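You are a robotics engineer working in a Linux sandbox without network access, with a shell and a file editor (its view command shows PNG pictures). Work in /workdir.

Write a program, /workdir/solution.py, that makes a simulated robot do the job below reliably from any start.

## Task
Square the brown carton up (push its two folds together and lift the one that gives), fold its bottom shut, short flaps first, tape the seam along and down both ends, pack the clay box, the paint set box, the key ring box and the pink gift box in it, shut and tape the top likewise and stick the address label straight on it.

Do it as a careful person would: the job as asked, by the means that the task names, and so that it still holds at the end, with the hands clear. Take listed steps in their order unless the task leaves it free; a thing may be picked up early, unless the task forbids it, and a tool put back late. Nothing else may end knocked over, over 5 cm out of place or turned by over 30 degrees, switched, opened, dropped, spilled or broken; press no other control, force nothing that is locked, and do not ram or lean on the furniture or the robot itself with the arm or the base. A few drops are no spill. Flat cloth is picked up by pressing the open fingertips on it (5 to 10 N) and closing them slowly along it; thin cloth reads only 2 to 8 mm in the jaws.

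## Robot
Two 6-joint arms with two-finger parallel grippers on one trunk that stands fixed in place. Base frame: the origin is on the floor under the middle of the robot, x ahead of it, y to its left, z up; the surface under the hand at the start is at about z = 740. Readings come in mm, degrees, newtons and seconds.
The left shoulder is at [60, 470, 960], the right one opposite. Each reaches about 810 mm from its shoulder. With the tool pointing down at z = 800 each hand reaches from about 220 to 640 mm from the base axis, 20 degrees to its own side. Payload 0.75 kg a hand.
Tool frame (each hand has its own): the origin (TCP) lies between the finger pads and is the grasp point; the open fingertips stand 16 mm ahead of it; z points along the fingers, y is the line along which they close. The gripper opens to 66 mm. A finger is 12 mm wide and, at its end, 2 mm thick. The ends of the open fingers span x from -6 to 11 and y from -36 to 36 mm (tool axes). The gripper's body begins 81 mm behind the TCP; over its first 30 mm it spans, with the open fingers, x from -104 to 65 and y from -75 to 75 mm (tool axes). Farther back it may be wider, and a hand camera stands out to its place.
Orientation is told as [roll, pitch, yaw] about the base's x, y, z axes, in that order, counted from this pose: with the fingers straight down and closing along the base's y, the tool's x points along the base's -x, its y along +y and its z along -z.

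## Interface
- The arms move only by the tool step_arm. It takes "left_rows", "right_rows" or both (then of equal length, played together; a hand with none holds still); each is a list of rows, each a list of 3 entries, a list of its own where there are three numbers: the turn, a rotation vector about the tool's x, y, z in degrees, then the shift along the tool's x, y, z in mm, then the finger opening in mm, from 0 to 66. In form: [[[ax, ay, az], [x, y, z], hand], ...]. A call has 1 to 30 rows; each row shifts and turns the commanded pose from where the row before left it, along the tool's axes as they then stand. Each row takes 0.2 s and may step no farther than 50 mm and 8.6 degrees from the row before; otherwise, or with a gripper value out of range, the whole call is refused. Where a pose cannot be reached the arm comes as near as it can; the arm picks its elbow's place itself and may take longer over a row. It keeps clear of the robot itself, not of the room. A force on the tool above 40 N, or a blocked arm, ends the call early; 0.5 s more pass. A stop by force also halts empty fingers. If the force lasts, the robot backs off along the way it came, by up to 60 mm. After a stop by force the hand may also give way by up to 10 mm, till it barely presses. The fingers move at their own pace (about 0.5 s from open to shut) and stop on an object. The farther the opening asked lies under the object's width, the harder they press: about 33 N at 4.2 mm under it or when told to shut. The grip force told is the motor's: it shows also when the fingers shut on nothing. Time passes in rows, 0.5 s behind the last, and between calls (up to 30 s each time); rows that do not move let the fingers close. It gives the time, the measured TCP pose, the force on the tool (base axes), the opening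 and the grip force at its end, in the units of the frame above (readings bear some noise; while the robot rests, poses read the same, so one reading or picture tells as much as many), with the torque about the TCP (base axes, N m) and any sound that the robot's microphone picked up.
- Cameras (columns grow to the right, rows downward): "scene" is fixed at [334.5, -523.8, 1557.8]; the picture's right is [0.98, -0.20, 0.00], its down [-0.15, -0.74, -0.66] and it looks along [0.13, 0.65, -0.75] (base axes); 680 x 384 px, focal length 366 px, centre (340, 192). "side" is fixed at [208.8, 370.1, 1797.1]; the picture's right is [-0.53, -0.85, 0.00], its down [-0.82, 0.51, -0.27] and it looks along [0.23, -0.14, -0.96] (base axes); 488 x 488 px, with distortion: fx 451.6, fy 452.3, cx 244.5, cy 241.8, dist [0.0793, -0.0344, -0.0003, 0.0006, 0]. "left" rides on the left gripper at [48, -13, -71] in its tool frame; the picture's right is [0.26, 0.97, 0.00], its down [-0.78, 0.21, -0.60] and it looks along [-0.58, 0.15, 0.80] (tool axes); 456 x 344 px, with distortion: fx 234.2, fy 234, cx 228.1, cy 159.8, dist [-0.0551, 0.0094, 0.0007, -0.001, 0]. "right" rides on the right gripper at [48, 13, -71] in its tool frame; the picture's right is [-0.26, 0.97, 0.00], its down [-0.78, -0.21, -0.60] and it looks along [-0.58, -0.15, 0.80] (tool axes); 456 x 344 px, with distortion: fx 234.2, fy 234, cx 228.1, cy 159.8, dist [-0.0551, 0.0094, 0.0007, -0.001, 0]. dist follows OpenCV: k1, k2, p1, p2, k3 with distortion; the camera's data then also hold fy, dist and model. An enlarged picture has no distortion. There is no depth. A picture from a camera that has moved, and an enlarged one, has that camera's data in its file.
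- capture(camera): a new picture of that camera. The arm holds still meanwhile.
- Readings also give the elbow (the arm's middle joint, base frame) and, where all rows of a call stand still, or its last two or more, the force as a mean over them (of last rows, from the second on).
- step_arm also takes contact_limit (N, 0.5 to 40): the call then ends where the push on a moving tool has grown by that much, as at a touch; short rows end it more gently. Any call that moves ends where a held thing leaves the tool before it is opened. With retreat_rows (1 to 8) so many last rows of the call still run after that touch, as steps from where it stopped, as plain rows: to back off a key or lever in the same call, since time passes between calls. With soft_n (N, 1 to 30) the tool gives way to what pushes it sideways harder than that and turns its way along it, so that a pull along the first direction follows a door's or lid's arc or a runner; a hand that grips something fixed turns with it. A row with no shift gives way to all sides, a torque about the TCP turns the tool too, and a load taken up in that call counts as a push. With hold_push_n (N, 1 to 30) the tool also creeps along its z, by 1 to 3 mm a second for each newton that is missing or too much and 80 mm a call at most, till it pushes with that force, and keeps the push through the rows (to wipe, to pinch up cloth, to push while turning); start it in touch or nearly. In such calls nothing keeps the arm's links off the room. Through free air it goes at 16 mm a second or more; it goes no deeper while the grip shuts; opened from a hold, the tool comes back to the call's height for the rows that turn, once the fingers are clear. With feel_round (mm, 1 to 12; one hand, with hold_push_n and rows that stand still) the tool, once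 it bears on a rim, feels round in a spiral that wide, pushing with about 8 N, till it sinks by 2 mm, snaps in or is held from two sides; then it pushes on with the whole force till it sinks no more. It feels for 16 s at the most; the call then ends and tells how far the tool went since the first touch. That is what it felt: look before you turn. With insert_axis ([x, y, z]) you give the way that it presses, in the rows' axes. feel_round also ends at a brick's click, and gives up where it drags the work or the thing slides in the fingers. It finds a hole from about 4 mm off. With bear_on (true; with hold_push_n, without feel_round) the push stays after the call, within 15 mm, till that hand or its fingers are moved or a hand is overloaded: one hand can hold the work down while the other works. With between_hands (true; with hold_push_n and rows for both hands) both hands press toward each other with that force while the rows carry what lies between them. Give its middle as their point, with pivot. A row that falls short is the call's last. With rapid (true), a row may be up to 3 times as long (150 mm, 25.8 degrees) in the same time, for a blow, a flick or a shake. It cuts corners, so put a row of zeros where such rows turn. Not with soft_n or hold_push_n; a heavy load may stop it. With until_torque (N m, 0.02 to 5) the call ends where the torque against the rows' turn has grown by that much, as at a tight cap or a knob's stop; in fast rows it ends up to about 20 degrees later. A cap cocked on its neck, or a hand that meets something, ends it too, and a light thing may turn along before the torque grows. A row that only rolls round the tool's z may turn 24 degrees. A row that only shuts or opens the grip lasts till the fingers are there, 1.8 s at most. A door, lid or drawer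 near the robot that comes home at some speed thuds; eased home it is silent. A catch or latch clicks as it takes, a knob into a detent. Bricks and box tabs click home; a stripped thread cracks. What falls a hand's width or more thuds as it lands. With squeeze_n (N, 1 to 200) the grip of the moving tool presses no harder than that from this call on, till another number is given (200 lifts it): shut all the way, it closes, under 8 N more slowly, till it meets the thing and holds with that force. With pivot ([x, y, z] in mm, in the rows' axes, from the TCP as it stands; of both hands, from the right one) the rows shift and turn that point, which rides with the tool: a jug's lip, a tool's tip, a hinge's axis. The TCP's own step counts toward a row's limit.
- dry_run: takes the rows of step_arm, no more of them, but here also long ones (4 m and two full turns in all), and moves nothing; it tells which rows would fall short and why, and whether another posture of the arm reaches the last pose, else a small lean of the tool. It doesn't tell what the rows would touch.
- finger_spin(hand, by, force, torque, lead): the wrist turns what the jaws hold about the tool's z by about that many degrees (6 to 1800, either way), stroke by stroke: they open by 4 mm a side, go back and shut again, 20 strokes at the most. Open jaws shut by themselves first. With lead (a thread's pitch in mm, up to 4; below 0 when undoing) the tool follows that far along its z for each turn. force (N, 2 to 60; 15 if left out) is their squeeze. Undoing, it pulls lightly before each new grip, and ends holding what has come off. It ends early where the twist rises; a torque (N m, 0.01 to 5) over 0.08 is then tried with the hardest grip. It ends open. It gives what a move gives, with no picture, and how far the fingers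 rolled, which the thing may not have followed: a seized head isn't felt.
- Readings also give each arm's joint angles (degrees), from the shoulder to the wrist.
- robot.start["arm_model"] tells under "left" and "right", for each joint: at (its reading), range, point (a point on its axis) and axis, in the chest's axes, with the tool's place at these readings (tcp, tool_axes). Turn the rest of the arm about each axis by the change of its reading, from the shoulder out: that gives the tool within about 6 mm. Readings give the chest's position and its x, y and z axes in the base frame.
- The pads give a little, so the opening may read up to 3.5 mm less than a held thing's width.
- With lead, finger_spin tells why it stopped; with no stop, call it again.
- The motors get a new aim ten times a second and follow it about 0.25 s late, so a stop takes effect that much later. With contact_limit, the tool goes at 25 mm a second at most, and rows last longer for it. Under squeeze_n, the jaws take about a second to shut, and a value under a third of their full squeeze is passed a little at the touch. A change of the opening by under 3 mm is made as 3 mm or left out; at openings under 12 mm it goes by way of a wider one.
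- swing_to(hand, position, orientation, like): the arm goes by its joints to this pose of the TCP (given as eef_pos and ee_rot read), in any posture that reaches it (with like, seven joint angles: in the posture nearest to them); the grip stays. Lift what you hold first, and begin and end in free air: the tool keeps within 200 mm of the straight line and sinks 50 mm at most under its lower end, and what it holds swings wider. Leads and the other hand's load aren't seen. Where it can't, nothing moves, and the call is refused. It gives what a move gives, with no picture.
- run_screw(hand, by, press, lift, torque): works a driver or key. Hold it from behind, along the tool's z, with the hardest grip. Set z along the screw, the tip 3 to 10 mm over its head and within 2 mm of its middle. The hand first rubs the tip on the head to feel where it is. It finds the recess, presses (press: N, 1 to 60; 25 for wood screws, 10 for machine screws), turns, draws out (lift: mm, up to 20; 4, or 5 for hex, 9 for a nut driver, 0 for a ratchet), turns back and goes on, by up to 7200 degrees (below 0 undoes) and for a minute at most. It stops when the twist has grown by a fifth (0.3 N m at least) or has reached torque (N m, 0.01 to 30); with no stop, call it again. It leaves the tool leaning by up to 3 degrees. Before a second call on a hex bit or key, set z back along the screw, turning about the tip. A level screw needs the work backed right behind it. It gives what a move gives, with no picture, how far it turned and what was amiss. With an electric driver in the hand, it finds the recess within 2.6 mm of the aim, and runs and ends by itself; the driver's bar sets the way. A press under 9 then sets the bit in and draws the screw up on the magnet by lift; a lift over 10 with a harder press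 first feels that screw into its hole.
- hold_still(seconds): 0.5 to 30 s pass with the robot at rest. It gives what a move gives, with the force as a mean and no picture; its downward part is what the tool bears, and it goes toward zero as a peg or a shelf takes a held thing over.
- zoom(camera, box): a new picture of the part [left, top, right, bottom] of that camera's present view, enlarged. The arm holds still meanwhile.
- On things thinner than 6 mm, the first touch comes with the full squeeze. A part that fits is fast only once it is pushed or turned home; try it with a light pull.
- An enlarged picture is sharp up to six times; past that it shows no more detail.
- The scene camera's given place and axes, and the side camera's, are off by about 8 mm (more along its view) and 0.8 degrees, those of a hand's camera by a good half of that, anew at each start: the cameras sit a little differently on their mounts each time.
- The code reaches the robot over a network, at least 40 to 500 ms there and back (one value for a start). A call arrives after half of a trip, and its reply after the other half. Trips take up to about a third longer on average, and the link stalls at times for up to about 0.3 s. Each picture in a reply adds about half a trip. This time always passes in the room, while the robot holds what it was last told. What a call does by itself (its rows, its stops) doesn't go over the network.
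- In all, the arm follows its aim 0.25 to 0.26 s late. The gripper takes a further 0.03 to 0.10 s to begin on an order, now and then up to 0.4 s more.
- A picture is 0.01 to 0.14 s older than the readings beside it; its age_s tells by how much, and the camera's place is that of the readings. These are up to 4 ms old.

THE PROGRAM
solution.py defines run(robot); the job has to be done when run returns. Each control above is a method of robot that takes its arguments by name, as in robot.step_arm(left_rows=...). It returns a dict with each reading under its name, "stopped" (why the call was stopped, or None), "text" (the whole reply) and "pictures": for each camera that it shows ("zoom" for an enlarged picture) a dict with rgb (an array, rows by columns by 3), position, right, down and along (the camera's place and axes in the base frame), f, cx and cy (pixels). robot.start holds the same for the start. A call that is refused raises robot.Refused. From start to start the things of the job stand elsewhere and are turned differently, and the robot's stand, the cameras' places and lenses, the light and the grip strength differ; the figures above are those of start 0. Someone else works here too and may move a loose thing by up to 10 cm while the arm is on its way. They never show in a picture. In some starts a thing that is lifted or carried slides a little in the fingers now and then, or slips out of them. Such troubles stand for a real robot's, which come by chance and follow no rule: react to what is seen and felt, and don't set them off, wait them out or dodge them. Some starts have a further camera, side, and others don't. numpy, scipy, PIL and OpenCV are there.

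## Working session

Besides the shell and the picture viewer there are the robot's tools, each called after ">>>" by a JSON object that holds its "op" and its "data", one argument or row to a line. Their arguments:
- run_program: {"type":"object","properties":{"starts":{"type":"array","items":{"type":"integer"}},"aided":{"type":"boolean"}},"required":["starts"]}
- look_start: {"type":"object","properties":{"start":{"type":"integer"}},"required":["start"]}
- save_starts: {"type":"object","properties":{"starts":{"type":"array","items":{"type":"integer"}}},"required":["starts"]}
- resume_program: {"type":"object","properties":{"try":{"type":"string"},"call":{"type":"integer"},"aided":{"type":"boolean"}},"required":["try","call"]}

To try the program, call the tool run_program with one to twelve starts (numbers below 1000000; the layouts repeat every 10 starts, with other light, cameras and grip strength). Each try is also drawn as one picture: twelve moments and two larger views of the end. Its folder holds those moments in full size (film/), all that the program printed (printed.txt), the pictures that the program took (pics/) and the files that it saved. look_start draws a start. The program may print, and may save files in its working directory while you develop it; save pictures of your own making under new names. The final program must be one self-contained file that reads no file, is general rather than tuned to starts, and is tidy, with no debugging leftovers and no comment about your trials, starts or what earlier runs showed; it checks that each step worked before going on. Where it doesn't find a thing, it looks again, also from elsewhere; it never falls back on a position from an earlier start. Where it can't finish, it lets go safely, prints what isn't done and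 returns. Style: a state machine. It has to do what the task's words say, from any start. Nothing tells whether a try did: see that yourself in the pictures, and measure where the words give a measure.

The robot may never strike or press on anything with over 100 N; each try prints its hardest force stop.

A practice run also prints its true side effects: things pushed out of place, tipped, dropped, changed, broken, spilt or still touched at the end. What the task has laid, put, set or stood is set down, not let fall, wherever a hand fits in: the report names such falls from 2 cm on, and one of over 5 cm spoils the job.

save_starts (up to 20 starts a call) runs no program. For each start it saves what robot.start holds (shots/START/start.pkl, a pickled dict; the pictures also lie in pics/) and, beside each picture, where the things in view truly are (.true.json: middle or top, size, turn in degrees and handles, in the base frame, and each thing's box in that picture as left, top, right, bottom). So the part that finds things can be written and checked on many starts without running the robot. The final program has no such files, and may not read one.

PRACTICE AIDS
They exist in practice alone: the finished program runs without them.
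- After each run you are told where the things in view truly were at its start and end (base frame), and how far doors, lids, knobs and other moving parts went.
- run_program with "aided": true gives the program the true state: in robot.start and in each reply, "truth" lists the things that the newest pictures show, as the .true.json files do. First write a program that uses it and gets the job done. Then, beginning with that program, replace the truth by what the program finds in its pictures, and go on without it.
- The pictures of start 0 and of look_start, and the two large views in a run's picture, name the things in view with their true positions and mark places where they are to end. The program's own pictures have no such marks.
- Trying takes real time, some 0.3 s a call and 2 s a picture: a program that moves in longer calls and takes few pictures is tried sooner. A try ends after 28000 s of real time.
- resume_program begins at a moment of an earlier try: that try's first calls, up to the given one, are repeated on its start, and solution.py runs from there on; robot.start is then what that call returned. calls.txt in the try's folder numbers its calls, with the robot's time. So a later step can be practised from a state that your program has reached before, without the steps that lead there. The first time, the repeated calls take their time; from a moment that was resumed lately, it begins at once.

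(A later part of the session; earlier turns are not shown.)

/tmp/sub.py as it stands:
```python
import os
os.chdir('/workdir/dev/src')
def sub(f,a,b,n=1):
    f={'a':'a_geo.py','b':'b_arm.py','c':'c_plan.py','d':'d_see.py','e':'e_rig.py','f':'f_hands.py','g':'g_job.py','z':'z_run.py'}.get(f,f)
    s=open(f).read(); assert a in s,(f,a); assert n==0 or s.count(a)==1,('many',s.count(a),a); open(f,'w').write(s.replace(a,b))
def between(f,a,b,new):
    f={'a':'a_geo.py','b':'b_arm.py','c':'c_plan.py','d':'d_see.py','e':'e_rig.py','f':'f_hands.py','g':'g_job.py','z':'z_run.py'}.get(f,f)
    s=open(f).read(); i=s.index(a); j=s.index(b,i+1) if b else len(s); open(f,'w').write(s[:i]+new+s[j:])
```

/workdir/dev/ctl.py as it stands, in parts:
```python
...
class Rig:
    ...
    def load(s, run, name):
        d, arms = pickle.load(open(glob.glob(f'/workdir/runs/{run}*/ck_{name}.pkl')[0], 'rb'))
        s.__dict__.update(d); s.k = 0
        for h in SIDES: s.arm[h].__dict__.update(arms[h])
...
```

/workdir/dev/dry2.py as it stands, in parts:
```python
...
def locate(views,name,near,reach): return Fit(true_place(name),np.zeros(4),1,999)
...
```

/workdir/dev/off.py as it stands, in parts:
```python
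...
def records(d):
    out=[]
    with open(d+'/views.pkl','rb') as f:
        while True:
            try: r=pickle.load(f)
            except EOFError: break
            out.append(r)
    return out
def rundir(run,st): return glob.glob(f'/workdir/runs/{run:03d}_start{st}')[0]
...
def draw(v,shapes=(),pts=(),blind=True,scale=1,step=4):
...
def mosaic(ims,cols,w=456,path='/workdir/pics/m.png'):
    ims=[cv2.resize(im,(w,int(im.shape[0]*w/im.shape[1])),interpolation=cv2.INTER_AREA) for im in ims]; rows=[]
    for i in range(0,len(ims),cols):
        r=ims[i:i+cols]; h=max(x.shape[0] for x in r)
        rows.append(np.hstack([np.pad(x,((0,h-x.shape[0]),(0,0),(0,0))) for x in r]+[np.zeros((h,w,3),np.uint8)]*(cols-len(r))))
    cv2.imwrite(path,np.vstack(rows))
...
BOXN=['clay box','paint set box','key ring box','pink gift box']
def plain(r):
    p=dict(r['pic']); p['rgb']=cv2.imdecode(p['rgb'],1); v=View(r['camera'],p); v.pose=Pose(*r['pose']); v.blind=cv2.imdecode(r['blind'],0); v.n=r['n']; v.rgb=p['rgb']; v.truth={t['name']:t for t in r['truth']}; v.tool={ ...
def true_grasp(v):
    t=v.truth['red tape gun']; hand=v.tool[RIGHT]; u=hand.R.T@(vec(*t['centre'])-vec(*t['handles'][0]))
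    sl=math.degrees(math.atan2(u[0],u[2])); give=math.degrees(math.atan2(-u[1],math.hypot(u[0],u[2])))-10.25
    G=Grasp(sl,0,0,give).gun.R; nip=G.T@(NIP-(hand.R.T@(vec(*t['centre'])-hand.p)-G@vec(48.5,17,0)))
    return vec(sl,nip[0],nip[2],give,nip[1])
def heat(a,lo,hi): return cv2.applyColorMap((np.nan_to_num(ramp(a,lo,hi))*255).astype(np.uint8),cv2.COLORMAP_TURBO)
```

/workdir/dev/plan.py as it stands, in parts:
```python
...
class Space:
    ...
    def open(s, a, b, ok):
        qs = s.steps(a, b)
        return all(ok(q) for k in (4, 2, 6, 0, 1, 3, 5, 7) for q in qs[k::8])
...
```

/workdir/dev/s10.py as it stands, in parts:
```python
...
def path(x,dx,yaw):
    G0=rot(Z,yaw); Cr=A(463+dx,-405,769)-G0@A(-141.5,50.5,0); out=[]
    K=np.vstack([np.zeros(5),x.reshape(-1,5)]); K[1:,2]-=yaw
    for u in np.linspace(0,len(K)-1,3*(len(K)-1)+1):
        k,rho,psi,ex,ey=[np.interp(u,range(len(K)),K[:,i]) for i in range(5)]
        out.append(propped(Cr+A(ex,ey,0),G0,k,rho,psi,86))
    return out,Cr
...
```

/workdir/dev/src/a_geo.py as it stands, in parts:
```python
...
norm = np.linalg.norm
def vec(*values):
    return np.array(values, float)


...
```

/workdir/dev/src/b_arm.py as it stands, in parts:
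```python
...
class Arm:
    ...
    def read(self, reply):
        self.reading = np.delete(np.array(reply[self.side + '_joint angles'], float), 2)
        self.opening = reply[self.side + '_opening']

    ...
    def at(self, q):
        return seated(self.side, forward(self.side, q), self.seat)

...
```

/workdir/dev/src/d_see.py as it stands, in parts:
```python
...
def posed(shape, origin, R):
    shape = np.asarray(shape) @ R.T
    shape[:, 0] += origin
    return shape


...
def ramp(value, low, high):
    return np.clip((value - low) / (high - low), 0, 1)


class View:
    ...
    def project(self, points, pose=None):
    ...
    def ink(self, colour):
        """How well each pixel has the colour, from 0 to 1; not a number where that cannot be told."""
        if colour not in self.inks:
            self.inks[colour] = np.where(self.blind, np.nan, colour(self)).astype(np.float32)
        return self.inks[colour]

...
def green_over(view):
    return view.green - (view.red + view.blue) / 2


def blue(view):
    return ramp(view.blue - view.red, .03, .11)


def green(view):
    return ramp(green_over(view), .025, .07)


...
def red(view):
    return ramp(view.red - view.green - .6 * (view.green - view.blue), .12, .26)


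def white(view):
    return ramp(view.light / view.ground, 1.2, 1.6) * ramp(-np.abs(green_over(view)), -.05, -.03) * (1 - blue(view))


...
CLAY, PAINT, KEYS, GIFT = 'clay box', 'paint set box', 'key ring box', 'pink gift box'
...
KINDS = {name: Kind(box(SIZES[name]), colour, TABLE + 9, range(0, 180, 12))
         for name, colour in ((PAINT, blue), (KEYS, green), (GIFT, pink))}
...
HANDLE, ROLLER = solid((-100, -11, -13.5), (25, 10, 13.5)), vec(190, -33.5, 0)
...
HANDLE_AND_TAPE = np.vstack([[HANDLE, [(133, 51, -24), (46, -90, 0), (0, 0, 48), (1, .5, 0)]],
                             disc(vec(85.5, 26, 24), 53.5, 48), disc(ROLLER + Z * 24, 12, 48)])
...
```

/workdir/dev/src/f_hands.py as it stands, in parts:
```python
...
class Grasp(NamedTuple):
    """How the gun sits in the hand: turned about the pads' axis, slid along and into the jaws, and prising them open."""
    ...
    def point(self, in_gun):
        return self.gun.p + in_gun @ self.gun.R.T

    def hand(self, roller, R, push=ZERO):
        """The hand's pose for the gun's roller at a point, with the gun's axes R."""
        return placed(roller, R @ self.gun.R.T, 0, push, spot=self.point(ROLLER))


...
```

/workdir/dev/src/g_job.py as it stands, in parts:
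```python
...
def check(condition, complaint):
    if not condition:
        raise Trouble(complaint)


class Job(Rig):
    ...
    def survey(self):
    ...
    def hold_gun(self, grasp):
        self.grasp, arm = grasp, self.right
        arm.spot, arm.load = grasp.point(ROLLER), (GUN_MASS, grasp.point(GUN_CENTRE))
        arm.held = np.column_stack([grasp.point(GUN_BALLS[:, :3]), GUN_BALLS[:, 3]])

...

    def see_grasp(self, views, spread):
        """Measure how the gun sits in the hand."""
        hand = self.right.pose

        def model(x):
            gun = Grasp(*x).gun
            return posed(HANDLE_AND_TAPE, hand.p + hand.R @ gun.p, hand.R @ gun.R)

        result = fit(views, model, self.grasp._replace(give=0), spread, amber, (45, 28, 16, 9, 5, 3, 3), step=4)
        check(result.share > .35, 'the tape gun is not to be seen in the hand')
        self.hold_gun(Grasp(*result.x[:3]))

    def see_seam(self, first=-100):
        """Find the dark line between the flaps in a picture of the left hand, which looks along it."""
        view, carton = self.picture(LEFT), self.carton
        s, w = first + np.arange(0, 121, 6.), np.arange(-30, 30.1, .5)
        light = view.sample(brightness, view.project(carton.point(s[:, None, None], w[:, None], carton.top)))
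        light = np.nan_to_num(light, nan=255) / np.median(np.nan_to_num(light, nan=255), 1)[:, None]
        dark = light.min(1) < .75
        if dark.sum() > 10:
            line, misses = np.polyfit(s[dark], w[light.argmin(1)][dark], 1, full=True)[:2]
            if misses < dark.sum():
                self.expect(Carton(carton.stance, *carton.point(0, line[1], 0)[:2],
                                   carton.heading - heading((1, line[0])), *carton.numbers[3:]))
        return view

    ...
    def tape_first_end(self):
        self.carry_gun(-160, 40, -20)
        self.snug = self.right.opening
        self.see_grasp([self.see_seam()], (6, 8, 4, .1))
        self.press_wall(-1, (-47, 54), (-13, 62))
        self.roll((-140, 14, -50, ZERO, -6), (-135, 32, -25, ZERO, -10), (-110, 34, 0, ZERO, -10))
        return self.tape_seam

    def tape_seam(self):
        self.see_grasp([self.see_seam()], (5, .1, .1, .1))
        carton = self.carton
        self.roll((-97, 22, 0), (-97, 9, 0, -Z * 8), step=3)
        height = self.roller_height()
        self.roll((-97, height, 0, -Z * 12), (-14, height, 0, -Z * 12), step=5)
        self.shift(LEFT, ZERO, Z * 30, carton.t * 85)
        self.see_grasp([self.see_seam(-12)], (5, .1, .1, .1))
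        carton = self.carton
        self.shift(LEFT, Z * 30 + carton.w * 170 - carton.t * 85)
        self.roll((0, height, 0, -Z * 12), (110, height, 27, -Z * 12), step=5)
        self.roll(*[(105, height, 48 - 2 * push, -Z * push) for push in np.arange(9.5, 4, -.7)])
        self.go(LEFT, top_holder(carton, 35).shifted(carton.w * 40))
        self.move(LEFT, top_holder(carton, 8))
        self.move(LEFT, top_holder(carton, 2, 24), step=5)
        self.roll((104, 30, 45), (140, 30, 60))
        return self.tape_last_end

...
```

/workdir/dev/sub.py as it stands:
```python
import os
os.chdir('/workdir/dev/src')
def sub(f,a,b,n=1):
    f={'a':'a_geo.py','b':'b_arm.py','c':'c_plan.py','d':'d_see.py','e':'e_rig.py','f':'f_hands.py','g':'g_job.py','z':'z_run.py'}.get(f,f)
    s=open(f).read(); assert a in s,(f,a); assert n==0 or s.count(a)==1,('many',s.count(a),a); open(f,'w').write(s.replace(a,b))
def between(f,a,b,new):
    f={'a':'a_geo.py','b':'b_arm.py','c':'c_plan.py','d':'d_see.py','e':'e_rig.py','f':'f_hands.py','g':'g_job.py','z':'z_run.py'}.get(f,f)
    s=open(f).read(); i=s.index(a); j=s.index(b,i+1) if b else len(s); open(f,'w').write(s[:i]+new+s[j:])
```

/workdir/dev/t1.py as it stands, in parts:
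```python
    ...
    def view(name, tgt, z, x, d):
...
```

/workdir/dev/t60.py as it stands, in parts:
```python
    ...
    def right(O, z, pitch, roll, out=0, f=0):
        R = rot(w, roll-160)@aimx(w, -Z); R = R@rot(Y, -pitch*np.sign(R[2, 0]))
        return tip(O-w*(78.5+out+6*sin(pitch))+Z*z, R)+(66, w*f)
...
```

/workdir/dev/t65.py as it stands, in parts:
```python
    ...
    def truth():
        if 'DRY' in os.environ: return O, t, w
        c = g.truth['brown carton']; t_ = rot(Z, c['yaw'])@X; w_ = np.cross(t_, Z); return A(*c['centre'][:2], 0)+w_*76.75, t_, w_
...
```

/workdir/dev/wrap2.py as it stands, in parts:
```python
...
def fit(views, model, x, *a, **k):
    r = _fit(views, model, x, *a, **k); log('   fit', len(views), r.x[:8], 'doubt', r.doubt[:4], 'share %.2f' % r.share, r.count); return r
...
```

```bash
cd /workdir/dev; cat > /tmp/g1.py <<'E'
exec(open('/workdir/dev/off.py').read())
def model_of(hand):
    def model(x):
        gun = Grasp(*x).gun
        return posed(HANDLE_AND_TAPE, hand.p + hand.R @ gun.p, hand.R @ gun.R)
    return model
for st in (66,69,63,67,60):
    R=records(rundir(111,st))
    for i,r in enumerate(R):
        if r['state'] in('tape_first_end','tape_seam') and r['camera']=='left':
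            v=plain(r); vr=plain(R[i+1]) if R[i+1]['camera']=='right' else None
            src=vr if vr and 'red tape gun' in vr.truth else v
            if 'red tape gun' not in src.truth: continue
            t=true_grasp(src); m=model_of(v.tool[RIGHT]); out=[]
            t0=time.time()
            for sl,dp in ((83,-11),(77,-11),(89,-11),(83,0),(89,0),(83,11),(90,11)):
                f=fit([v],m,(sl,-2,dp,0),(6,8,6,.1),amber,(45,28,16,9,5,3,3),step=4)
                e=Grasp(*f.x).point(ROLLER)-Grasp(*t[:3]).point(ROLLER)
                out.append('%s %.2f e%.0f'%(f.x[:3].round().astype(int),f.share,norm(e)))
            print(st,r['n'],t[:3].round(),' | '.join(out),'%.1fs'%(time.time()-t0))
E
python3 /tmp/g1.py
```

```text
66 166 [90. -0. 12.] [89 -5 11] 0.75 e5 | [89 -5 10] 0.75 e5 | [89 -5 11] 0.75 e5 | [89 -5 11] 0.76 e5 | [89 -5 11] 0.77 e5 | [90 -5 13] 0.79 e5 | [90 -5 14] 0.77 e5 0.9s
66 190 [-107.  -17. -237.] [ 89 -12  11] 0.75 e492 | [ 89 -12  10] 0.73 e493 | [ 89 -12  11] 0.76 e492 | [ 90 -12  12] 0.74 e493 | [ 90 -11  13] 0.74 e492 | [ 90 -11  14] 0.74 e492 | [ 90 -11  14] 0.74 e492 1.0s
66 273 [ 82.   1. -10.] [82 -3 -8] 0.73 e5 | [82 -3 -9] 0.74 e5 | [83 -3 -8] 0.73 e5 | [83 -3 -7] 0.66 e4 | [83 -3 -7] 0.65 e4 | [83 -3 -6] 0.61 e4 | [83 -3 -6] 0.64 e4 1.0s
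66 297 [ 83.   0. -11.] [ 83 -12  -9] 0.66 e12 | [ 83 -12  -9] 0.67 e12 | [ 83 -12  -9] 0.67 e12 | [ 84 -12  -8] 0.68 e12 | [ 84 -12  -8] 0.68 e11 | [ 85 -11  -5] 0.68 e11 | [ 85 -11  -5] 0.69 e11 1.0s
66 302 [ 83.  -1. -11.] [83 -6 -9] 0.70 e5 | [83 -6 -9] 0.70 e5 | [83 -6 -9] 0.70 e5 | [83 -6 -9] 0.71 e5 | [83 -2 -9] 0.75 e2 | [83 -2 -9] 0.76 e2 | [83 -2 -8] 0.76 e2 0.9s
66 525 [ 82.  -0. -12.] [ 82  -6 -10] 0.78 e6 | [ 82  -6 -10] 0.77 e6 | [82 -6 -9] 0.78 e6 | [82 -6 -9] 0.74 e6 | [82 -6 -9] 0.74 e6 | [83 -6 -8] 0.66 e5 | [83 -5 -8] 0.74 e5 0.9s
66 555 [ 81.   0. -12.] [ 82 -10 -11] 0.73 e10 | [ 82 -10 -11] 0.73 e10 | [ 82 -10 -11] 0.73 e10 | [ 82 -10 -10] 0.73 e10 | [ 82 -10  -9] 0.72 e10 | [ 83 -10  -7] 0.73 e10 | [ 83 -10  -7] 0.71 e10 0.9s
66 560 [ 82.  -1. -12.] [ 82  -3 -11] 0.77 e2 | [ 82  -3 -11] 0.77 e2 | [ 82  -3 -11] 0.76 e2 | [ 82  -3 -10] 0.75 e2 | [ 82  -3 -10] 0.77 e2 | [ 83  -3 -10] 0.76 e2 | [83 -3 -9] 0.75 e2 0.9s
69 169 [ 78.  -4. -13.] [79 -3 -4] 0.72 e5 | [79 -3 -4] 0.72 e5 | [79 -3 -4] 0.73 e5 | [79 -3 -4] 0.74 e4 | [79 -3 -4] 0.73 e4 | [79 -3 -4] 0.73 e4 | [79 -3 -4] 0.75 e4 0.9s
69 194 [ 78.  -6. -14.] [ 78 -11  -8] 0.67 e6 | [ 78 -14  -9] 0.67 e9 | [ 78 -13  -9] 0.67 e8 | [ 79 -11  -7] 0.68 e6 | [ 79 -11  -7] 0.69 e6 | [79 -5 -6] 0.57 e3 | [79 -6 -6] 0.56 e3 0.9s
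69 199 [ 78.  -6. -14.] [ 78  -8 -10] 0.70 e4 | [ 78  -8 -10] 0.69 e4 | [78 -8 -9] 0.70 e4 | [78 -8 -9] 0.69 e4 | [78 -8 -9] 0.69 e4 | [79 -8 -9] 0.68 e4 | [79 -8 -9] 0.68 e4 0.9s
63 166 [81. -5. -8.] [ 82 -12  -7] 0.71 e8 | [ 82 -12  -8] 0.71 e8 | [ 82 -12  -7] 0.71 e8 | [ 82 -12  -7] 0.71 e8 | [ 82 -12  -7] 0.70 e8 | [ 82 -12  -7] 0.69 e8 | [ 83 -12  -6] 0.70 e8 0.9s
63 197 [82. -9. -9.] [ 83 -22 -10] 0.67 e12 | [ 83 -22 -10] 0.67 e12 | [ 83 -22 -10] 0.67 e13 | [ 83 -22  -9] 0.66 e12 | [ 83 -20  -9] 0.64 e11 | [87 -1  0] 0.42 e12 | [88 -2  1] 0.43 e12 0.8s
63 202 [ 83. -10.  -9.] [ 83 -12 -11] 0.73 e3 | [ 83 -12 -11] 0.74 e3 | [ 83 -12 -11] 0.77 e3 | [ 83 -12 -11] 0.76 e3 | [ 83 -12 -11] 0.78 e3 | [ 83 -12 -10] 0.80 e3 | [ 83 -12 -10] 0.81 e3 0.9s
63 529 [84.  2. -7.] [84 -6 -9] 0.69 e8 | [84 -6 -9] 0.71 e8 | [84 -6 -9] 0.71 e8 | [84 -6 -9] 0.70 e8 | [84 -6 -9] 0.69 e8 | [85 -6 -5] 0.63 e8 | [86  0 -5] 0.52 e2 0.9s
63 569 [87. -5. -8.] [ 88 -10  -8] 0.60 e5 | [ 87 -10  -9] 0.61 e5 | [88 -9 -8] 0.58 e5 | [88 -9 -6] 0.63 e5 | [88 -7 -6] 0.66 e4 | [89 -6 -5] 0.64 e4 | [89 -5 -5] 0.63 e4 0.9s
63 574 [87. -6. -8.] [ 87 -13  -9] 0.78 e7 | [ 87 -13  -9] 0.79 e7 | [ 87 -13  -9] 0.79 e7 | [ 88 -13  -9] 0.80 e7 | [ 88 -13  -9] 0.80 e7 | [ 88 -13  -9] 0.81 e7 | [ 88 -13  -9] 0.80 e7 0.9s
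67 167 [ 81.  -1. -18.] [ 81  -6 -12] 0.63 e7 | [ 81  -7 -12] 0.64 e7 | [ 82  -7 -12] 0.63 e7 | [ 82  -7 -11] 0.63 e7 | [ 82  -7 -11] 0.62 e7 | [83 -6 -7] 0.53 e6 | [84 -6 -3] 0.48 e5 0.9s
67 191 [ 81.  -1. -17.] [ 81 -17 -14] 0.60 e16 | [ 81 -18 -14] 0.58 e16 | [ 82 -18 -11] 0.54 e16 | [83 -5 -9] 0.41 e3 | [83 -6 -9] 0.41 e4 | [84 -3 -6] 0.44 e2 | [85 -2 -5] 0.38 e1 0.9s
67 196 [ 81.  -2. -17.] [ 82  -4 -12] 0.58 e2 | [ 81  -4 -14] 0.60 e3 | [ 82  -4 -11] 0.55 e2 | [ 83  -4 -11] 0.54 e2 | [ 83  -4 -11] 0.52 e2 | [ 83  -4 -10] 0.53 e2 | [ 83  -4 -10] 0.56 e2 0.9s
67 452 [ 82.   1. -18.] [ 81  -5 -16] 0.56 e8 | [ 81  -5 -16] 0.56 e8 | [ 81  -5 -16] 0.56 e8 | [ 83  -5 -11] 0.52 e8 | [ 83  -5 -11] 0.52 e8 | [85 -6 -6] 0.46 e8 | [85 -5 -3] 0.45 e7 0.9s
67 479 [ 82.   2. -18.] [ 83 -13 -10] 0.60 e15 | [ 83 -13 -11] 0.60 e15 | [ 83 -13 -10] 0.60 e15 | [ 84 -12  -8] 0.58 e14 | [ 84 -13  -8] 0.61 e14 | [86 -9 -1] 0.45 e11 | [87 -9  2] 0.46 e11 0.9s
67 484 [ 82.   0. -17.] [ 83  -6 -11] 0.74 e7 | [ 83  -6 -12] 0.74 e7 | [ 83  -6 -11] 0.74 e7 | [ 83  -6 -11] 0.74 e7 | [ 83  -6 -11] 0.74 e7 | [ 83  -6 -11] 0.74 e7 | [ 83  -6 -11] 0.74 e7 0.8s
60 178 [ 81.  -0. -14.] [ 81  -5 -12] 0.71 e5 | [ 81  -5 -12] 0.71 e5 | [ 81  -5 -12] 0.71 e5 | [ 82  -5 -10] 0.66 e5 | [82 -5 -9] 0.65 e5 | [83 -5 -8] 0.63 e5 | [83 -5 -8] 0.65 e4 0.9s
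60 203 [ 82.  -1. -14.] [ 83 -14  -9] 0.52 e13 | [ 83 -13 -10] 0.52 e12 | [ 83 -14  -9] 0.54 e13 | [ 83 -14  -8] 0.53 e13 | [ 84 -10  -7] 0.59 e9 | [84 -3 -6] 0.60 e2 | [ 84 -10  -5] 0.61 e9 0.8s
60 208 [ 82.  -0. -14.] [ 83  -6 -11] 0.71 e5 | [ 83  -6 -11] 0.71 e5 | [ 83  -6 -11] 0.71 e5 | [ 83  -6 -10] 0.71 e5 | [ 83  -6 -10] 0.71 e5 | [ 83  -6 -10] 0.70 e5 | [ 83  -6 -10] 0.70 e5 0.9s
60 433 [ 81.  -1. -13.] [ 81  -5 -11] 0.71 e4 | [ 81  -5 -11] 0.71 e4 | [ 82  -5 -10] 0.72 e4 | [82 -5 -8] 0.62 e4 | [82 -5 -8] 0.63 e4 | [83 -5 -7] 0.64 e4 | [83 -5 -7] 0.62 e4 0.9s
60 467 [ 83.  -5. -13.] [ 83 -20 -11] 0.61 e15 | [ 82 -21 -12] 0.60 e16 | [ 83 -20  -9] 0.63 e14 | [84 -8 -6] 0.55 e3 | [84 -7 -6] 0.54 e2 | [85 -6 -4] 0.54 e1 | [85 -6 -5] 0.57 e1 1.0s
60 472 [ 83.  -6. -14.] [ 83 -12 -11] 0.68 e6 | [ 83 -12 -11] 0.68 e6 | [ 83 -12 -11] 0.68 e6 | [ 83 -12 -10] 0.68 e6 | [ 83 -12 -10] 0.67 e5 | [ 83 -12 -10] 0.68 e5 | [ 83 -12 -10] 0.68 e5 1.0s
```

```bash
cd /workdir/dev; python3 - <<'E'
exec(open('/workdir/dev/sub.py').read())
between('g','    def see_grasp(self, views, spread):','    def see_seam(','''    def see_grasp(self, view, spread):
        """Measure how the gun sits in the hand: much as before, unless it has slipped."""
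        hand = self.right.pose

        def model(x):
            gun = Grasp(*x).gun
            return posed(HANDLE_AND_TAPE, hand.p + hand.R @ gun.p, hand.R @ gun.R)

        def fitted(start, spread=(6, 8, 6, .1)):
            return fit([view], model, start, spread, amber, (45, 28, 16, 9, 5, 3, 3), step=4)

        result = fitted(self.grasp._replace(give=0), spread)
        if result.share < .5:
            slipped = [fitted(Grasp(slant, deep=deep)) for slant in (75, 90) for deep in (-11, 8)]
            result = max(result, *slipped, key=lambda other: other.share + .12 * (other is result))
        check(result.share > .35, 'the tape gun is not to be seen in the hand')
        self.hold_gun(Grasp(*result.x[:3]))

''')
sub('g','self.see_grasp([self.see_seam()], (6, 8, 4, .1))','self.see_grasp(self.see_seam(), (6, 8, 4, .1))')
sub('g','self.see_grasp([self.see_seam()], (5, .1, .1, .1))','self.see_grasp(self.see_seam(), (5, .1, .1, .1))')
sub('g','self.see_grasp([self.see_seam(-12)], (5, .1, .1, .1))','self.see_grasp(self.see_seam(-12), (5, .1, .1, .1))')
E
grep -n "def see_seam" -B3 src/g_job.py; grep -n -E "STATE (survey|slide|take_box)|fit|note|FAILED" ../runs/111_start61/log.txt | awk -F: '{print $2 $3 $4}' | awk '$1<90 || ($1>405 && $1<430)' | cut -c1-170
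```

```text
382-        check(result.share > .35, 'the tape gun is not to be seen in the hand')
383-        self.hold_gun(Grasp(*result.x[:3]))
384-
385:    def see_seam(self, first=-100):
6    fit 2 [421.3  93.7  89.7   2. ] doubt [0.5 0.6 0.2 0. ] share 0.69 224
46    fit 20 [429.1 100.1  90.    0.5  -0.   -0.2  -1.3  -0.3] doubt [3.4 3.3 0.3 0.3] share 0.97 2923
46 STATE survey t 90.0 tries 0
53    fit 3 [462.  558.3  -2.2 746.3] doubt [0.5 0.5 0.6 1.4] share 0.61 125
53    note clay box [462.  558.3  -2.2 746.3] [464.0, 557.0, 765.0] -4.0
53    fit 3 [452.6 479.5 168.3 747.5] doubt [0.4 0.3 0.5 0.7] share 0.97 175
53    note paint set box [452.6 479.5 168.3 747.5] [453.0, 478.0, 763.0] -11.0
53    fit 3 [442.1 400.7  -1.3 749.7] doubt [0.3 0.4 0.9 1.1] share 0.87 146
53    note key ring box [442.1 400.7  -1.3 749.7] [443.0, 399.0, 761.0] -1.0
53    fit 3 [431.7 322.8  74.2 748.9] doubt [0.4 0.4 1.1 1.2] share 0.45 83
55    fit 4 [431.3 322.  -13.8 751.3] doubt [0.4 0.4 1.  1.7] share 0.46 114
57    fit 5 [431.5 321.9  76.4 750.5] doubt [0.4 0.3 0.9 1.1] share 0.49 146
59    fit 6 [431.7 322.1 -14.3 750.1] doubt [0.3 0.3 0.8 0.8] share 0.51 177
61    fit 7 [431.7 321.9 -14.2 749.8] doubt [0.3 0.3 0.8 0.8] share 0.53 198
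63    fit 8 [431.7 322.   75.6 749.7] doubt [0.3 0.3 0.8 0.7] share 0.52 219
63 FAILED survey Trouble('the pink gift box is not to be seen') 
68 STATE survey t 128.3 tries 1
74    fit 3 [461.9 558.3  -2.3 746.7] doubt [0.5 0.5 0.6 1.3] share 0.66 130
74    note clay box [461.9 558.3  -2.3 746.7] [464.0, 557.0, 765.0] -4.0
74    fit 3 [452.7 479.4 168.3 747. ] doubt [0.4 0.3 0.5 0.7] share 0.98 179
74    note paint set box [452.7 479.4 168.3 747. ] [453.0, 478.0, 763.0] -11.0
74    fit 3 [442.  400.9  -1.4 749.7] doubt [0.3 0.4 0.9 1.1] share 0.87 146
74    note key ring box [442.  400.9  -1.4 749.7] [443.0, 399.0, 761.0] -1.0
74    fit 3 [431.7 322.6  75.  748.5] doubt [0.4 0.3 1.1 1.2] share 0.55 103
76    fit 4 [431.5 322.  165.7 750. ] doubt [0.4 0.3 1.  1.7] share 0.60 144
78    fit 5 [431.5 322.   75.9 750. ] doubt [0.4 0.3 0.8 1. ] share 0.56 166
80    fit 6 [431.7 322.1 -14.5 749.9] doubt [0.3 0.3 0.8 0.8] share 0.56 195
82    fit 7 [431.7 322.  -14.4 749.7] doubt [0.3 0.3 0.7 0.7] share 0.58 234
84    fit 8 [431.7 322.  -14.6 749.6] doubt [0.3 0.2 0.7 0.7] share 0.55 254
84 FAILED survey Trouble('the pink gift box is not to be seen') 
88 STATE survey t 160.4 tries 2
411    fit 3 [374.7  34.4 141.1  92.1   1.1 -58.9   0.4 -61.2] doubt [0.2 0.2 0.2 0.2] share 0.77 428
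411 STATE take_box t 807.0 tries 0
414    fit 1 [431.8 321.2  71.5 749.1] doubt [0.8 0.8 2.3 2.9] share 0.48 29
416    fit 2 [431.2 321.6 165.2 750.4] doubt [0.7 0.4 1.2 1.3] share 0.55 61
418    fit 3 [432.  321.7 -14.4 749.5] doubt [0.5 0.3 1.1 1. ] share 0.55 96
420    fit 4 [431.8 321.6 165.3 749.6] doubt [0.5 0.3 1.  0.9] share 0.56 119
422    fit 5 [431.7 321.7  75.2 749.6] doubt [0.4 0.3 0.9 0.7] share 0.56 161
422 FAILED take_box Trouble('the pink gift box is not to be seen') 
426 STATE take_box t 830.4 tries 1
429    fit 1 [432.  321.1  74.4 749.4] doubt [0.6 0.5 1.3 2.5] share 0.68 44
```

```bash
cd /workdir/dev; cat > /tmp/p1.py <<'E'
exec(open('/workdir/dev/off.py').read())
R=records(rundir(111,61)); ims=[]
for r in R:
    if r['n'] in (49,51,53,55,414):
        v=plain(r); x=vec(431.7,322,75.6,749.7)
        u=v.project(vec(431.7,322,770)).astype(int); a=60
        def crop(im): 
            im=np.pad(im,((a,a),(a,a),(0,0))); return im[u[1]:u[1]+2*a,u[0]:u[0]+2*a]
        ims+=[crop(draw(v,[KINDS[GIFT].at(x)])),crop(heat(v.ink(pink),0,1)),crop(heat(-green_over(v),-.02,.08)),crop(heat(v.red-v.blue,-.1,.2))]
        print(r['n'],v.red[u[1],u[0]],v.green[u[1],u[0]],v.blue[u[1],u[0]],v.light[u[1],u[0]],v.ground)
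mosaic(ims,8,180)
E
python3 /tmp/p1.py; grep -h -B1 -E "note (pink|clay|key|paint|board|tape gun|address)" ../runs/1{05,11}_*/log.txt | grep -v '^--' | paste - - | awk '{for(i=1;i<=NF;i++){if($i=="share")s=$(i+1); if($i=="note")n=$(i+1); if($i=="fit")k=$(i+1)} print n,s,k}' | sort | awk '{a[$1]=a[$1]" "$2"/"$3} END{for(k in a) print k,a[k]}' | cut -c1-260
```

```text
49 0.338517 0.3235912 0.3378918 252.75073 159.23915
51 0.36158118 0.30217797 0.3362409 219.39099 157.52254
53 0.33878615 0.3127246 0.34848922 249.92924 167.31383
55 0.33879787 0.32822746 0.33297464 255.45708 158.7527
414 0.34559625 0.31431988 0.3400839 249.90106 139.7452
tape  0.86/3 0.87/3 0.88/3 0.92/3 0.94/3 0.94/3 0.94/3 0.94/3 0.94/3 0.95/1 0.95/3 0.95/3 0.96/1 0.96/1 0.96/1 0.96/1 0.96/1 0.96/1 0.96/1 0.96/1 0.96/1 0.96/3 0.96/3 0.96/3 0.96/3 0.97/1 0.97/1 0.97/1 0.97/1 0.97/1 0.97/1 0.97/1 0.97/1 0.97/1 0.97/1 0.97/1 0.
clay  0.61/3 0.66/3 0.67/3 0.67/3 0.70/3 0.77/4 0.81/3 0.85/3 0.87/3 0.89/3 0.90/3 0.93/3 0.96/3 0.96/3 0.97/1 0.97/1 0.97/3 0.98/3 0.99/3 0.99/3 0.99/3 1.00/1 1.00/1 1.00/1 1.00/1 1.00/1 1.00/1 1.00/1 1.00/1 1.00/1 1.00/1 1.00/1 1.00/1 1.00/1 1.00/1 1.00/1 1.
address  0.98/3 0.98/3 0.98/3 0.98/3 0.98/3 0.98/3 0.98/3 0.98/3 0.99/1 0.99/1 0.99/1 0.99/1 0.99/1 0.99/1 0.99/1 0.99/1 0.99/1 0.99/1 0.99/1 0.99/1 0.99/1 0.99/3 0.99/3 0.99/3 0.99/3 0.99/3 0.99/3 0.99/3 0.99/3 0.99/3 0.99/3 0.99/3
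key  0.75/3 0.76/3 0.78/2 0.79/3 0.80/2 0.81/1 0.82/2 0.82/2 0.82/3 0.83/2 0.83/3 0.84/1 0.86/3 0.86/3 0.87/2 0.87/3 0.87/3 0.87/3 0.87/3 0.88/2 0.89/3 0.89/3 0.90/1 0.90/3 0.91/2 0.91/3 0.91/3 0.92/1 0.92/2 0.92/3 0.93/3 0.93/3 0.93/3 0.94/3 0.96/1 0.97/2 0.9
board  0.76/3 0.79/3 0.80/3 0.84/3 0.84/3 0.86/3 0.86/3 0.89/3 0.91/3 0.91/3 0.92/3 0.92/3 0.93/3 0.93/3 0.93/3 0.95/3 0.95/3 0.95/3 0.97/3
pink  0.60/3 0.66/2 0.71/3 0.77/1 0.77/3 0.80/3 0.84/3 0.84/3 0.86/3 0.86/3 0.86/3 0.86/3 0.87/1 0.87/3 0.88/3 0.89/1 0.90/3 0.91/2 0.91/2 0.91/3 0.92/1 0.92/1 0.92/3 0.93/1 0.94/3 0.94/3 0.95/1 0.95/3 0.96/1 0.96/1 0.96/1 0.96/1 0.96/2 0.97/2 0.99/3
paint  0.82/3 0.92/1 0.92/3 0.94/1 0.94/1 0.94/1 0.94/1 0.94/1 0.94/1 0.94/3 0.94/3 0.95/1 0.95/1 0.95/1 0.95/1 0.95/1 0.95/1 0.96/3 0.96/3 0.96/3 0.96/3 0.97/1 0.97/3 0.97/3 0.97/3 0.97/3 0.97/3 0.98/1 0.98/3 0.98/3 0.98/3 0.98/3 0.98/3 0.98/3 0.98/3 0.99/1 0
```

View /workdir/pics/m.png

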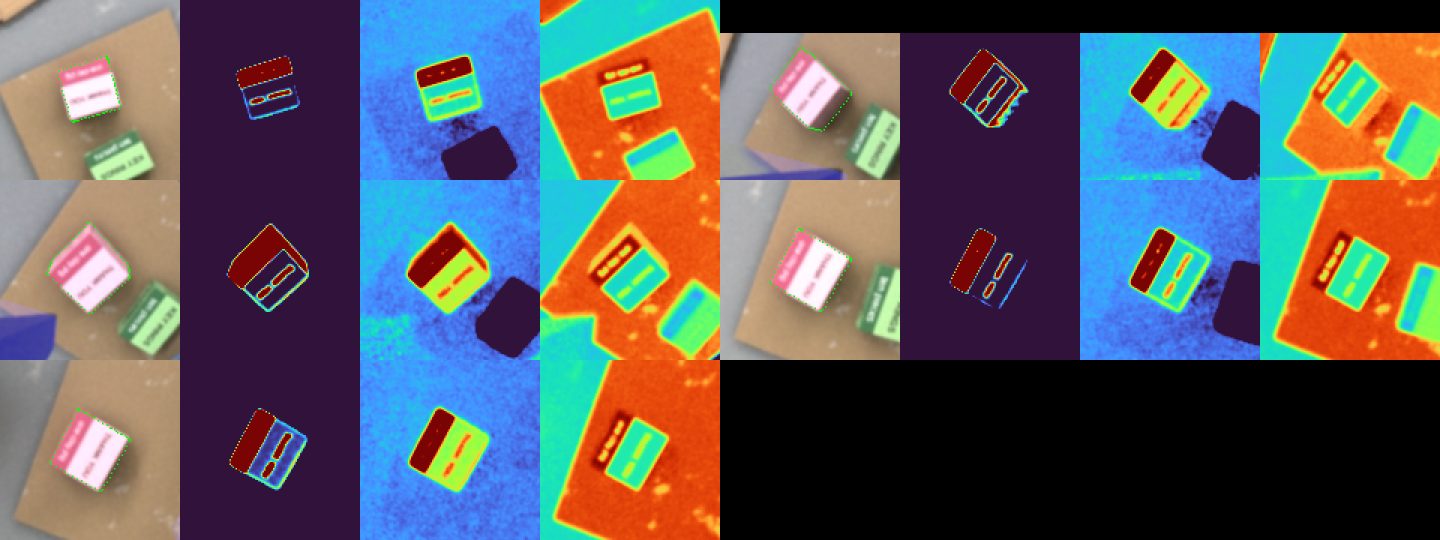

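```bash
cd /workdir/dev; cat > /tmp/p2.py <<'E'
exec(open('/workdir/dev/off.py').read())
import pickle
S={}
for d in sorted(glob.glob('/workdir/runs/1[01][125]_start*')):
    if not os.path.exists(d+'/views.pkl'): continue
    R=[r for r in records(d) if r['state']=='survey' and r['camera']=='left'][:3]
    if len(R)==3: S[os.path.basename(d)]=R
pickle.dump(S,open('/tmp/survey.pkl','wb')); print(len(S))
ims=[]
for k,R in S.items():
    V=[plain(r) for r in R]; T={n:t for v in V for n,t in v.truth.items()}
    out=[]
    for name in BOXN:
        t=T[name]; f=locate(V,name,vec(440,420),190); out.append('%.2f/%.0f'%(f.share,norm(f.x[:2]-t['centre'][:2])))
        if name==CLAY and f.share<.72:
            for v in V[1:]:
                u=v.project(vec(*t['centre'])).astype(int); a=60
                def crop(im): 
                    im=np.pad(im,((a,a),(a,a),(0,0))); return im[u[1]:u[1]+2*a,u[0]:u[0]+2*a]
                if 0<u[0]<456 and 0<u[1]<344: ims+=[crop(draw(v,[KINDS[name].at(f.x)])),crop(heat(v.ink(white_and_orange),0,1))]
    print(k,out)
mosaic(ims,8,180)
E
python3 /tmp/p2.py
```

```text
29
102_start30 ['0.77/1', '0.96/2', '0.75/1', '0.79/1']
102_start31 ['0.68/5', '0.99/5', '0.81/6', '0.74/5']
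102_start32 ['0.99/4', '0.98/4', '0.92/4', '0.92/4']
102_start33 ['0.94/2', '0.97/2', '0.83/3', '0.95/2']
102_start34 ['0.89/3', '0.91/1', '0.89/1', '0.87/2']
102_start35 ['0.59/3', '0.97/2', '0.77/3', '0.79/2']
102_start36 ['0.99/4', '0.96/4', '0.91/4', '0.90/5']
102_start37 ['0.98/3', '0.99/5', '0.87/4', '0.88/3']
102_start38 ['0.99/7', '0.96/6', '0.90/5', '0.91/5']
102_start39 ['0.96/4', '0.98/4', '0.92/4', '0.88/5']
105_start34 ['0.88/3', '0.91/1', '0.91/2', '0.88/3']
105_start35 ['0.60/4', '0.98/3', '0.76/3', '0.80/3']
105_start36 ['1.00/4', '0.97/4', '0.91/4', '0.89/4']
105_start37 ['0.91/2', '0.99/4', '0.85/4', '0.90/2']
105_start40 ['0.84/4', '0.97/3', '0.78/4', '0.87/2']
105_start41 ['0.71/4', '0.96/4', '0.88/4', '0.80/4']
105_start42 ['1.00/3', '0.96/3', '0.91/3', '0.94/3']
105_start43 ['0.98/5', '0.98/4', '0.82/5', '0.98/6']
105_start48 ['0.99/5', '0.97/5', '0.89/4', '0.91/4']
105_start49 ['0.96/3', '0.98/3', '0.94/2', '0.86/2']
111_start60 ['0.80/0', '0.97/2', '0.82/2', '0.88/1']
111_start61 ['0.61/2', '0.97/2', '0.86/2', '0.49/4']
111_start62 ['0.98/3', '0.96/3', '0.93/3', '0.94/3']
111_start63 ['0.99/3', '0.98/3', '0.87/3', '0.94/4']
111_start64 ['0.92/5', '0.94/3', '0.94/4', '0.94/6']
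111_start65 ['0.72/5', '0.82/5', '0.87/5', '0.71/4']
111_start66 ['0.99/4', '0.95/2', '0.93/3', '0.87/3']
111_start67 ['0.87/3', '0.97/5', '0.77/5', '0.75/5']
111_start69 ['0.96/4', '0.98/4', '0.92/4', '0.82/4']
```

View /workdir/pics/m.png

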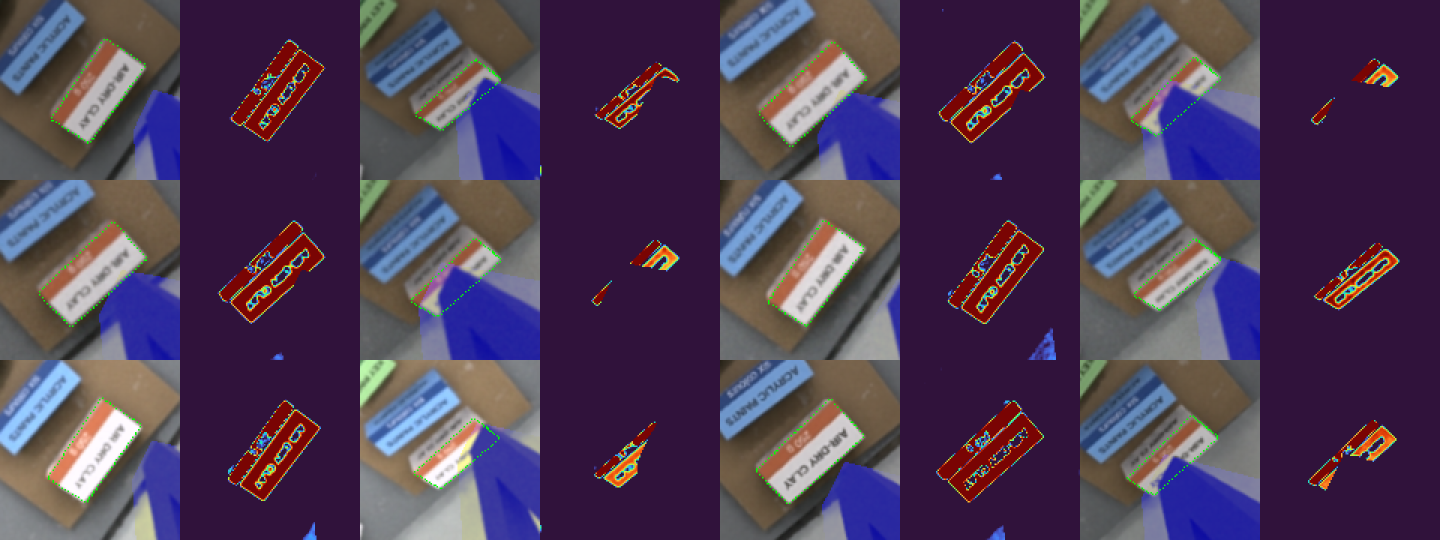

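```bash
cd /workdir/dev; cat > /tmp/p3.py <<'E'
exec(open('/workdir/dev/off.py').read())
S=pickle.load(open('/tmp/survey.pkl','rb'))
def pink2(view):
    tint=-green_over(view)-.2*np.abs(view.red-view.blue)
    return np.maximum(ramp(tint,.012,.032),ramp(tint,-.002,.006)*ramp(view.light,225,245))
def wo2(view):
    warm = view.red - view.blue
    return np.maximum(white(view), ramp(-green_over(view), .01, .035) * ramp(warm, .17, .22) * (1 - pink2(view)))
old=dict(KINDS)
for k,R in S.items():
    V=[plain(r) for r in R]; T={n:t for v in V for n,t in v.truth.items()}
    out=[]
    for name,col in ((GIFT,pink),(GIFT,pink2),(CLAY,white_and_orange),(CLAY,wo2)):
        KINDS[name]=old[name]._replace(colour=col)
        t=T[name]; f=locate(V,name,vec(440,420),190); out.append('%.2f/%.1f/%.0f'%(f.share,norm(f.x[:2]-t['centre'][:2]),(f.x[2]-t['yaw']+45)%90-45))
    print(k,out)
E
python3 /tmp/p3.py
```

```text
102_start30 ['0.79/0.9/1', '0.79/1.0/2', '0.77/1.2/1', '0.77/1.2/1']
102_start31 ['0.74/4.7/0', '0.85/5.1/1', '0.68/5.2/2', '0.68/5.2/2']
102_start32 ['0.92/4.5/1', '0.91/4.3/1', '0.99/3.6/-0', '0.98/3.7/-0']
102_start33 ['0.95/2.5/0', '0.93/2.6/0', '0.94/2.3/0', '0.94/2.3/0']
102_start34 ['0.87/2.4/0', '0.85/2.3/-0', '0.89/2.7/0', '0.89/2.7/0']
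102_start35 ['0.79/2.5/3', '0.84/2.3/3', '0.59/3.2/0', '0.59/3.2/0']
102_start36 ['0.90/4.8/2', '0.86/4.4/2', '0.99/3.8/0', '0.99/3.8/0']
102_start37 ['0.88/3.0/0', '0.90/3.1/0', '0.98/3.0/0', '0.98/3.0/1']
102_start38 ['0.91/5.4/2', '0.87/5.0/2', '0.99/6.6/0', '0.99/6.6/0']
102_start39 ['0.88/5.1/0', '0.93/4.3/0', '0.96/4.3/-1', '0.96/4.2/-1']
105_start34 ['0.88/2.9/1', '0.83/2.9/0', '0.88/3.5/0', '0.89/3.5/0']
105_start35 ['0.80/2.8/3', '0.83/2.6/3', '0.60/3.5/0', '0.60/3.5/0']
105_start36 ['0.89/4.4/1', '0.90/4.3/2', '1.00/3.8/0', '1.00/3.8/0']
105_start37 ['0.90/2.4/1', '0.87/2.8/0', '0.91/2.5/1', '0.91/2.5/1']
105_start40 ['0.87/2.2/-1', '0.88/2.8/-1', '0.84/3.8/2', '0.84/3.8/2']
105_start41 ['0.80/4.2/1', '0.78/4.3/2', '0.71/4.3/2', '0.71/4.3/2']
105_start42 ['0.94/3.3/1', '0.93/3.3/1', '1.00/2.6/-0', '1.00/2.5/-0']
105_start43 ['0.98/5.5/1', '0.95/5.2/2', '0.98/4.5/0', '0.98/4.5/0']
105_start48 ['0.91/3.5/2', '0.85/3.1/1', '0.99/5.5/0', '0.99/5.5/0']
105_start49 ['0.86/1.9/0', '0.91/2.1/0', '0.96/2.9/-0', '0.95/2.9/-0']
111_start60 ['0.88/0.8/-2', '0.90/0.7/-1', '0.80/0.3/1', '0.80/0.3/1']
111_start61 ['0.49/3.8/-0', '0.74/1.9/-1', '0.61/2.4/2', '0.61/2.4/2']
111_start62 ['0.94/3.2/1', '0.91/3.0/1', '0.98/3.2/-0', '1.00/3.1/0']
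111_start63 ['0.94/3.9/0', '0.95/3.7/1', '0.99/3.1/0', '0.99/3.1/0']
111_start64 ['0.94/6.4/0', '0.87/6.2/-1', '0.92/5.2/0', '0.92/5.2/0']
111_start65 ['0.71/4.1/1', '0.75/4.0/1', '0.72/4.7/0', '0.72/4.7/0']
111_start66 ['0.87/3.4/3', '0.86/3.2/3', '0.99/4.2/-0', '1.00/4.2/-0']
111_start67 ['0.75/4.7/-0', '0.78/4.7/1', '0.87/3.4/1', '0.86/3.3/1']
111_start69 ['0.82/4.2/-0', '0.92/3.9/-2', '0.96/3.6/-0', '0.96/3.6/-0']
```

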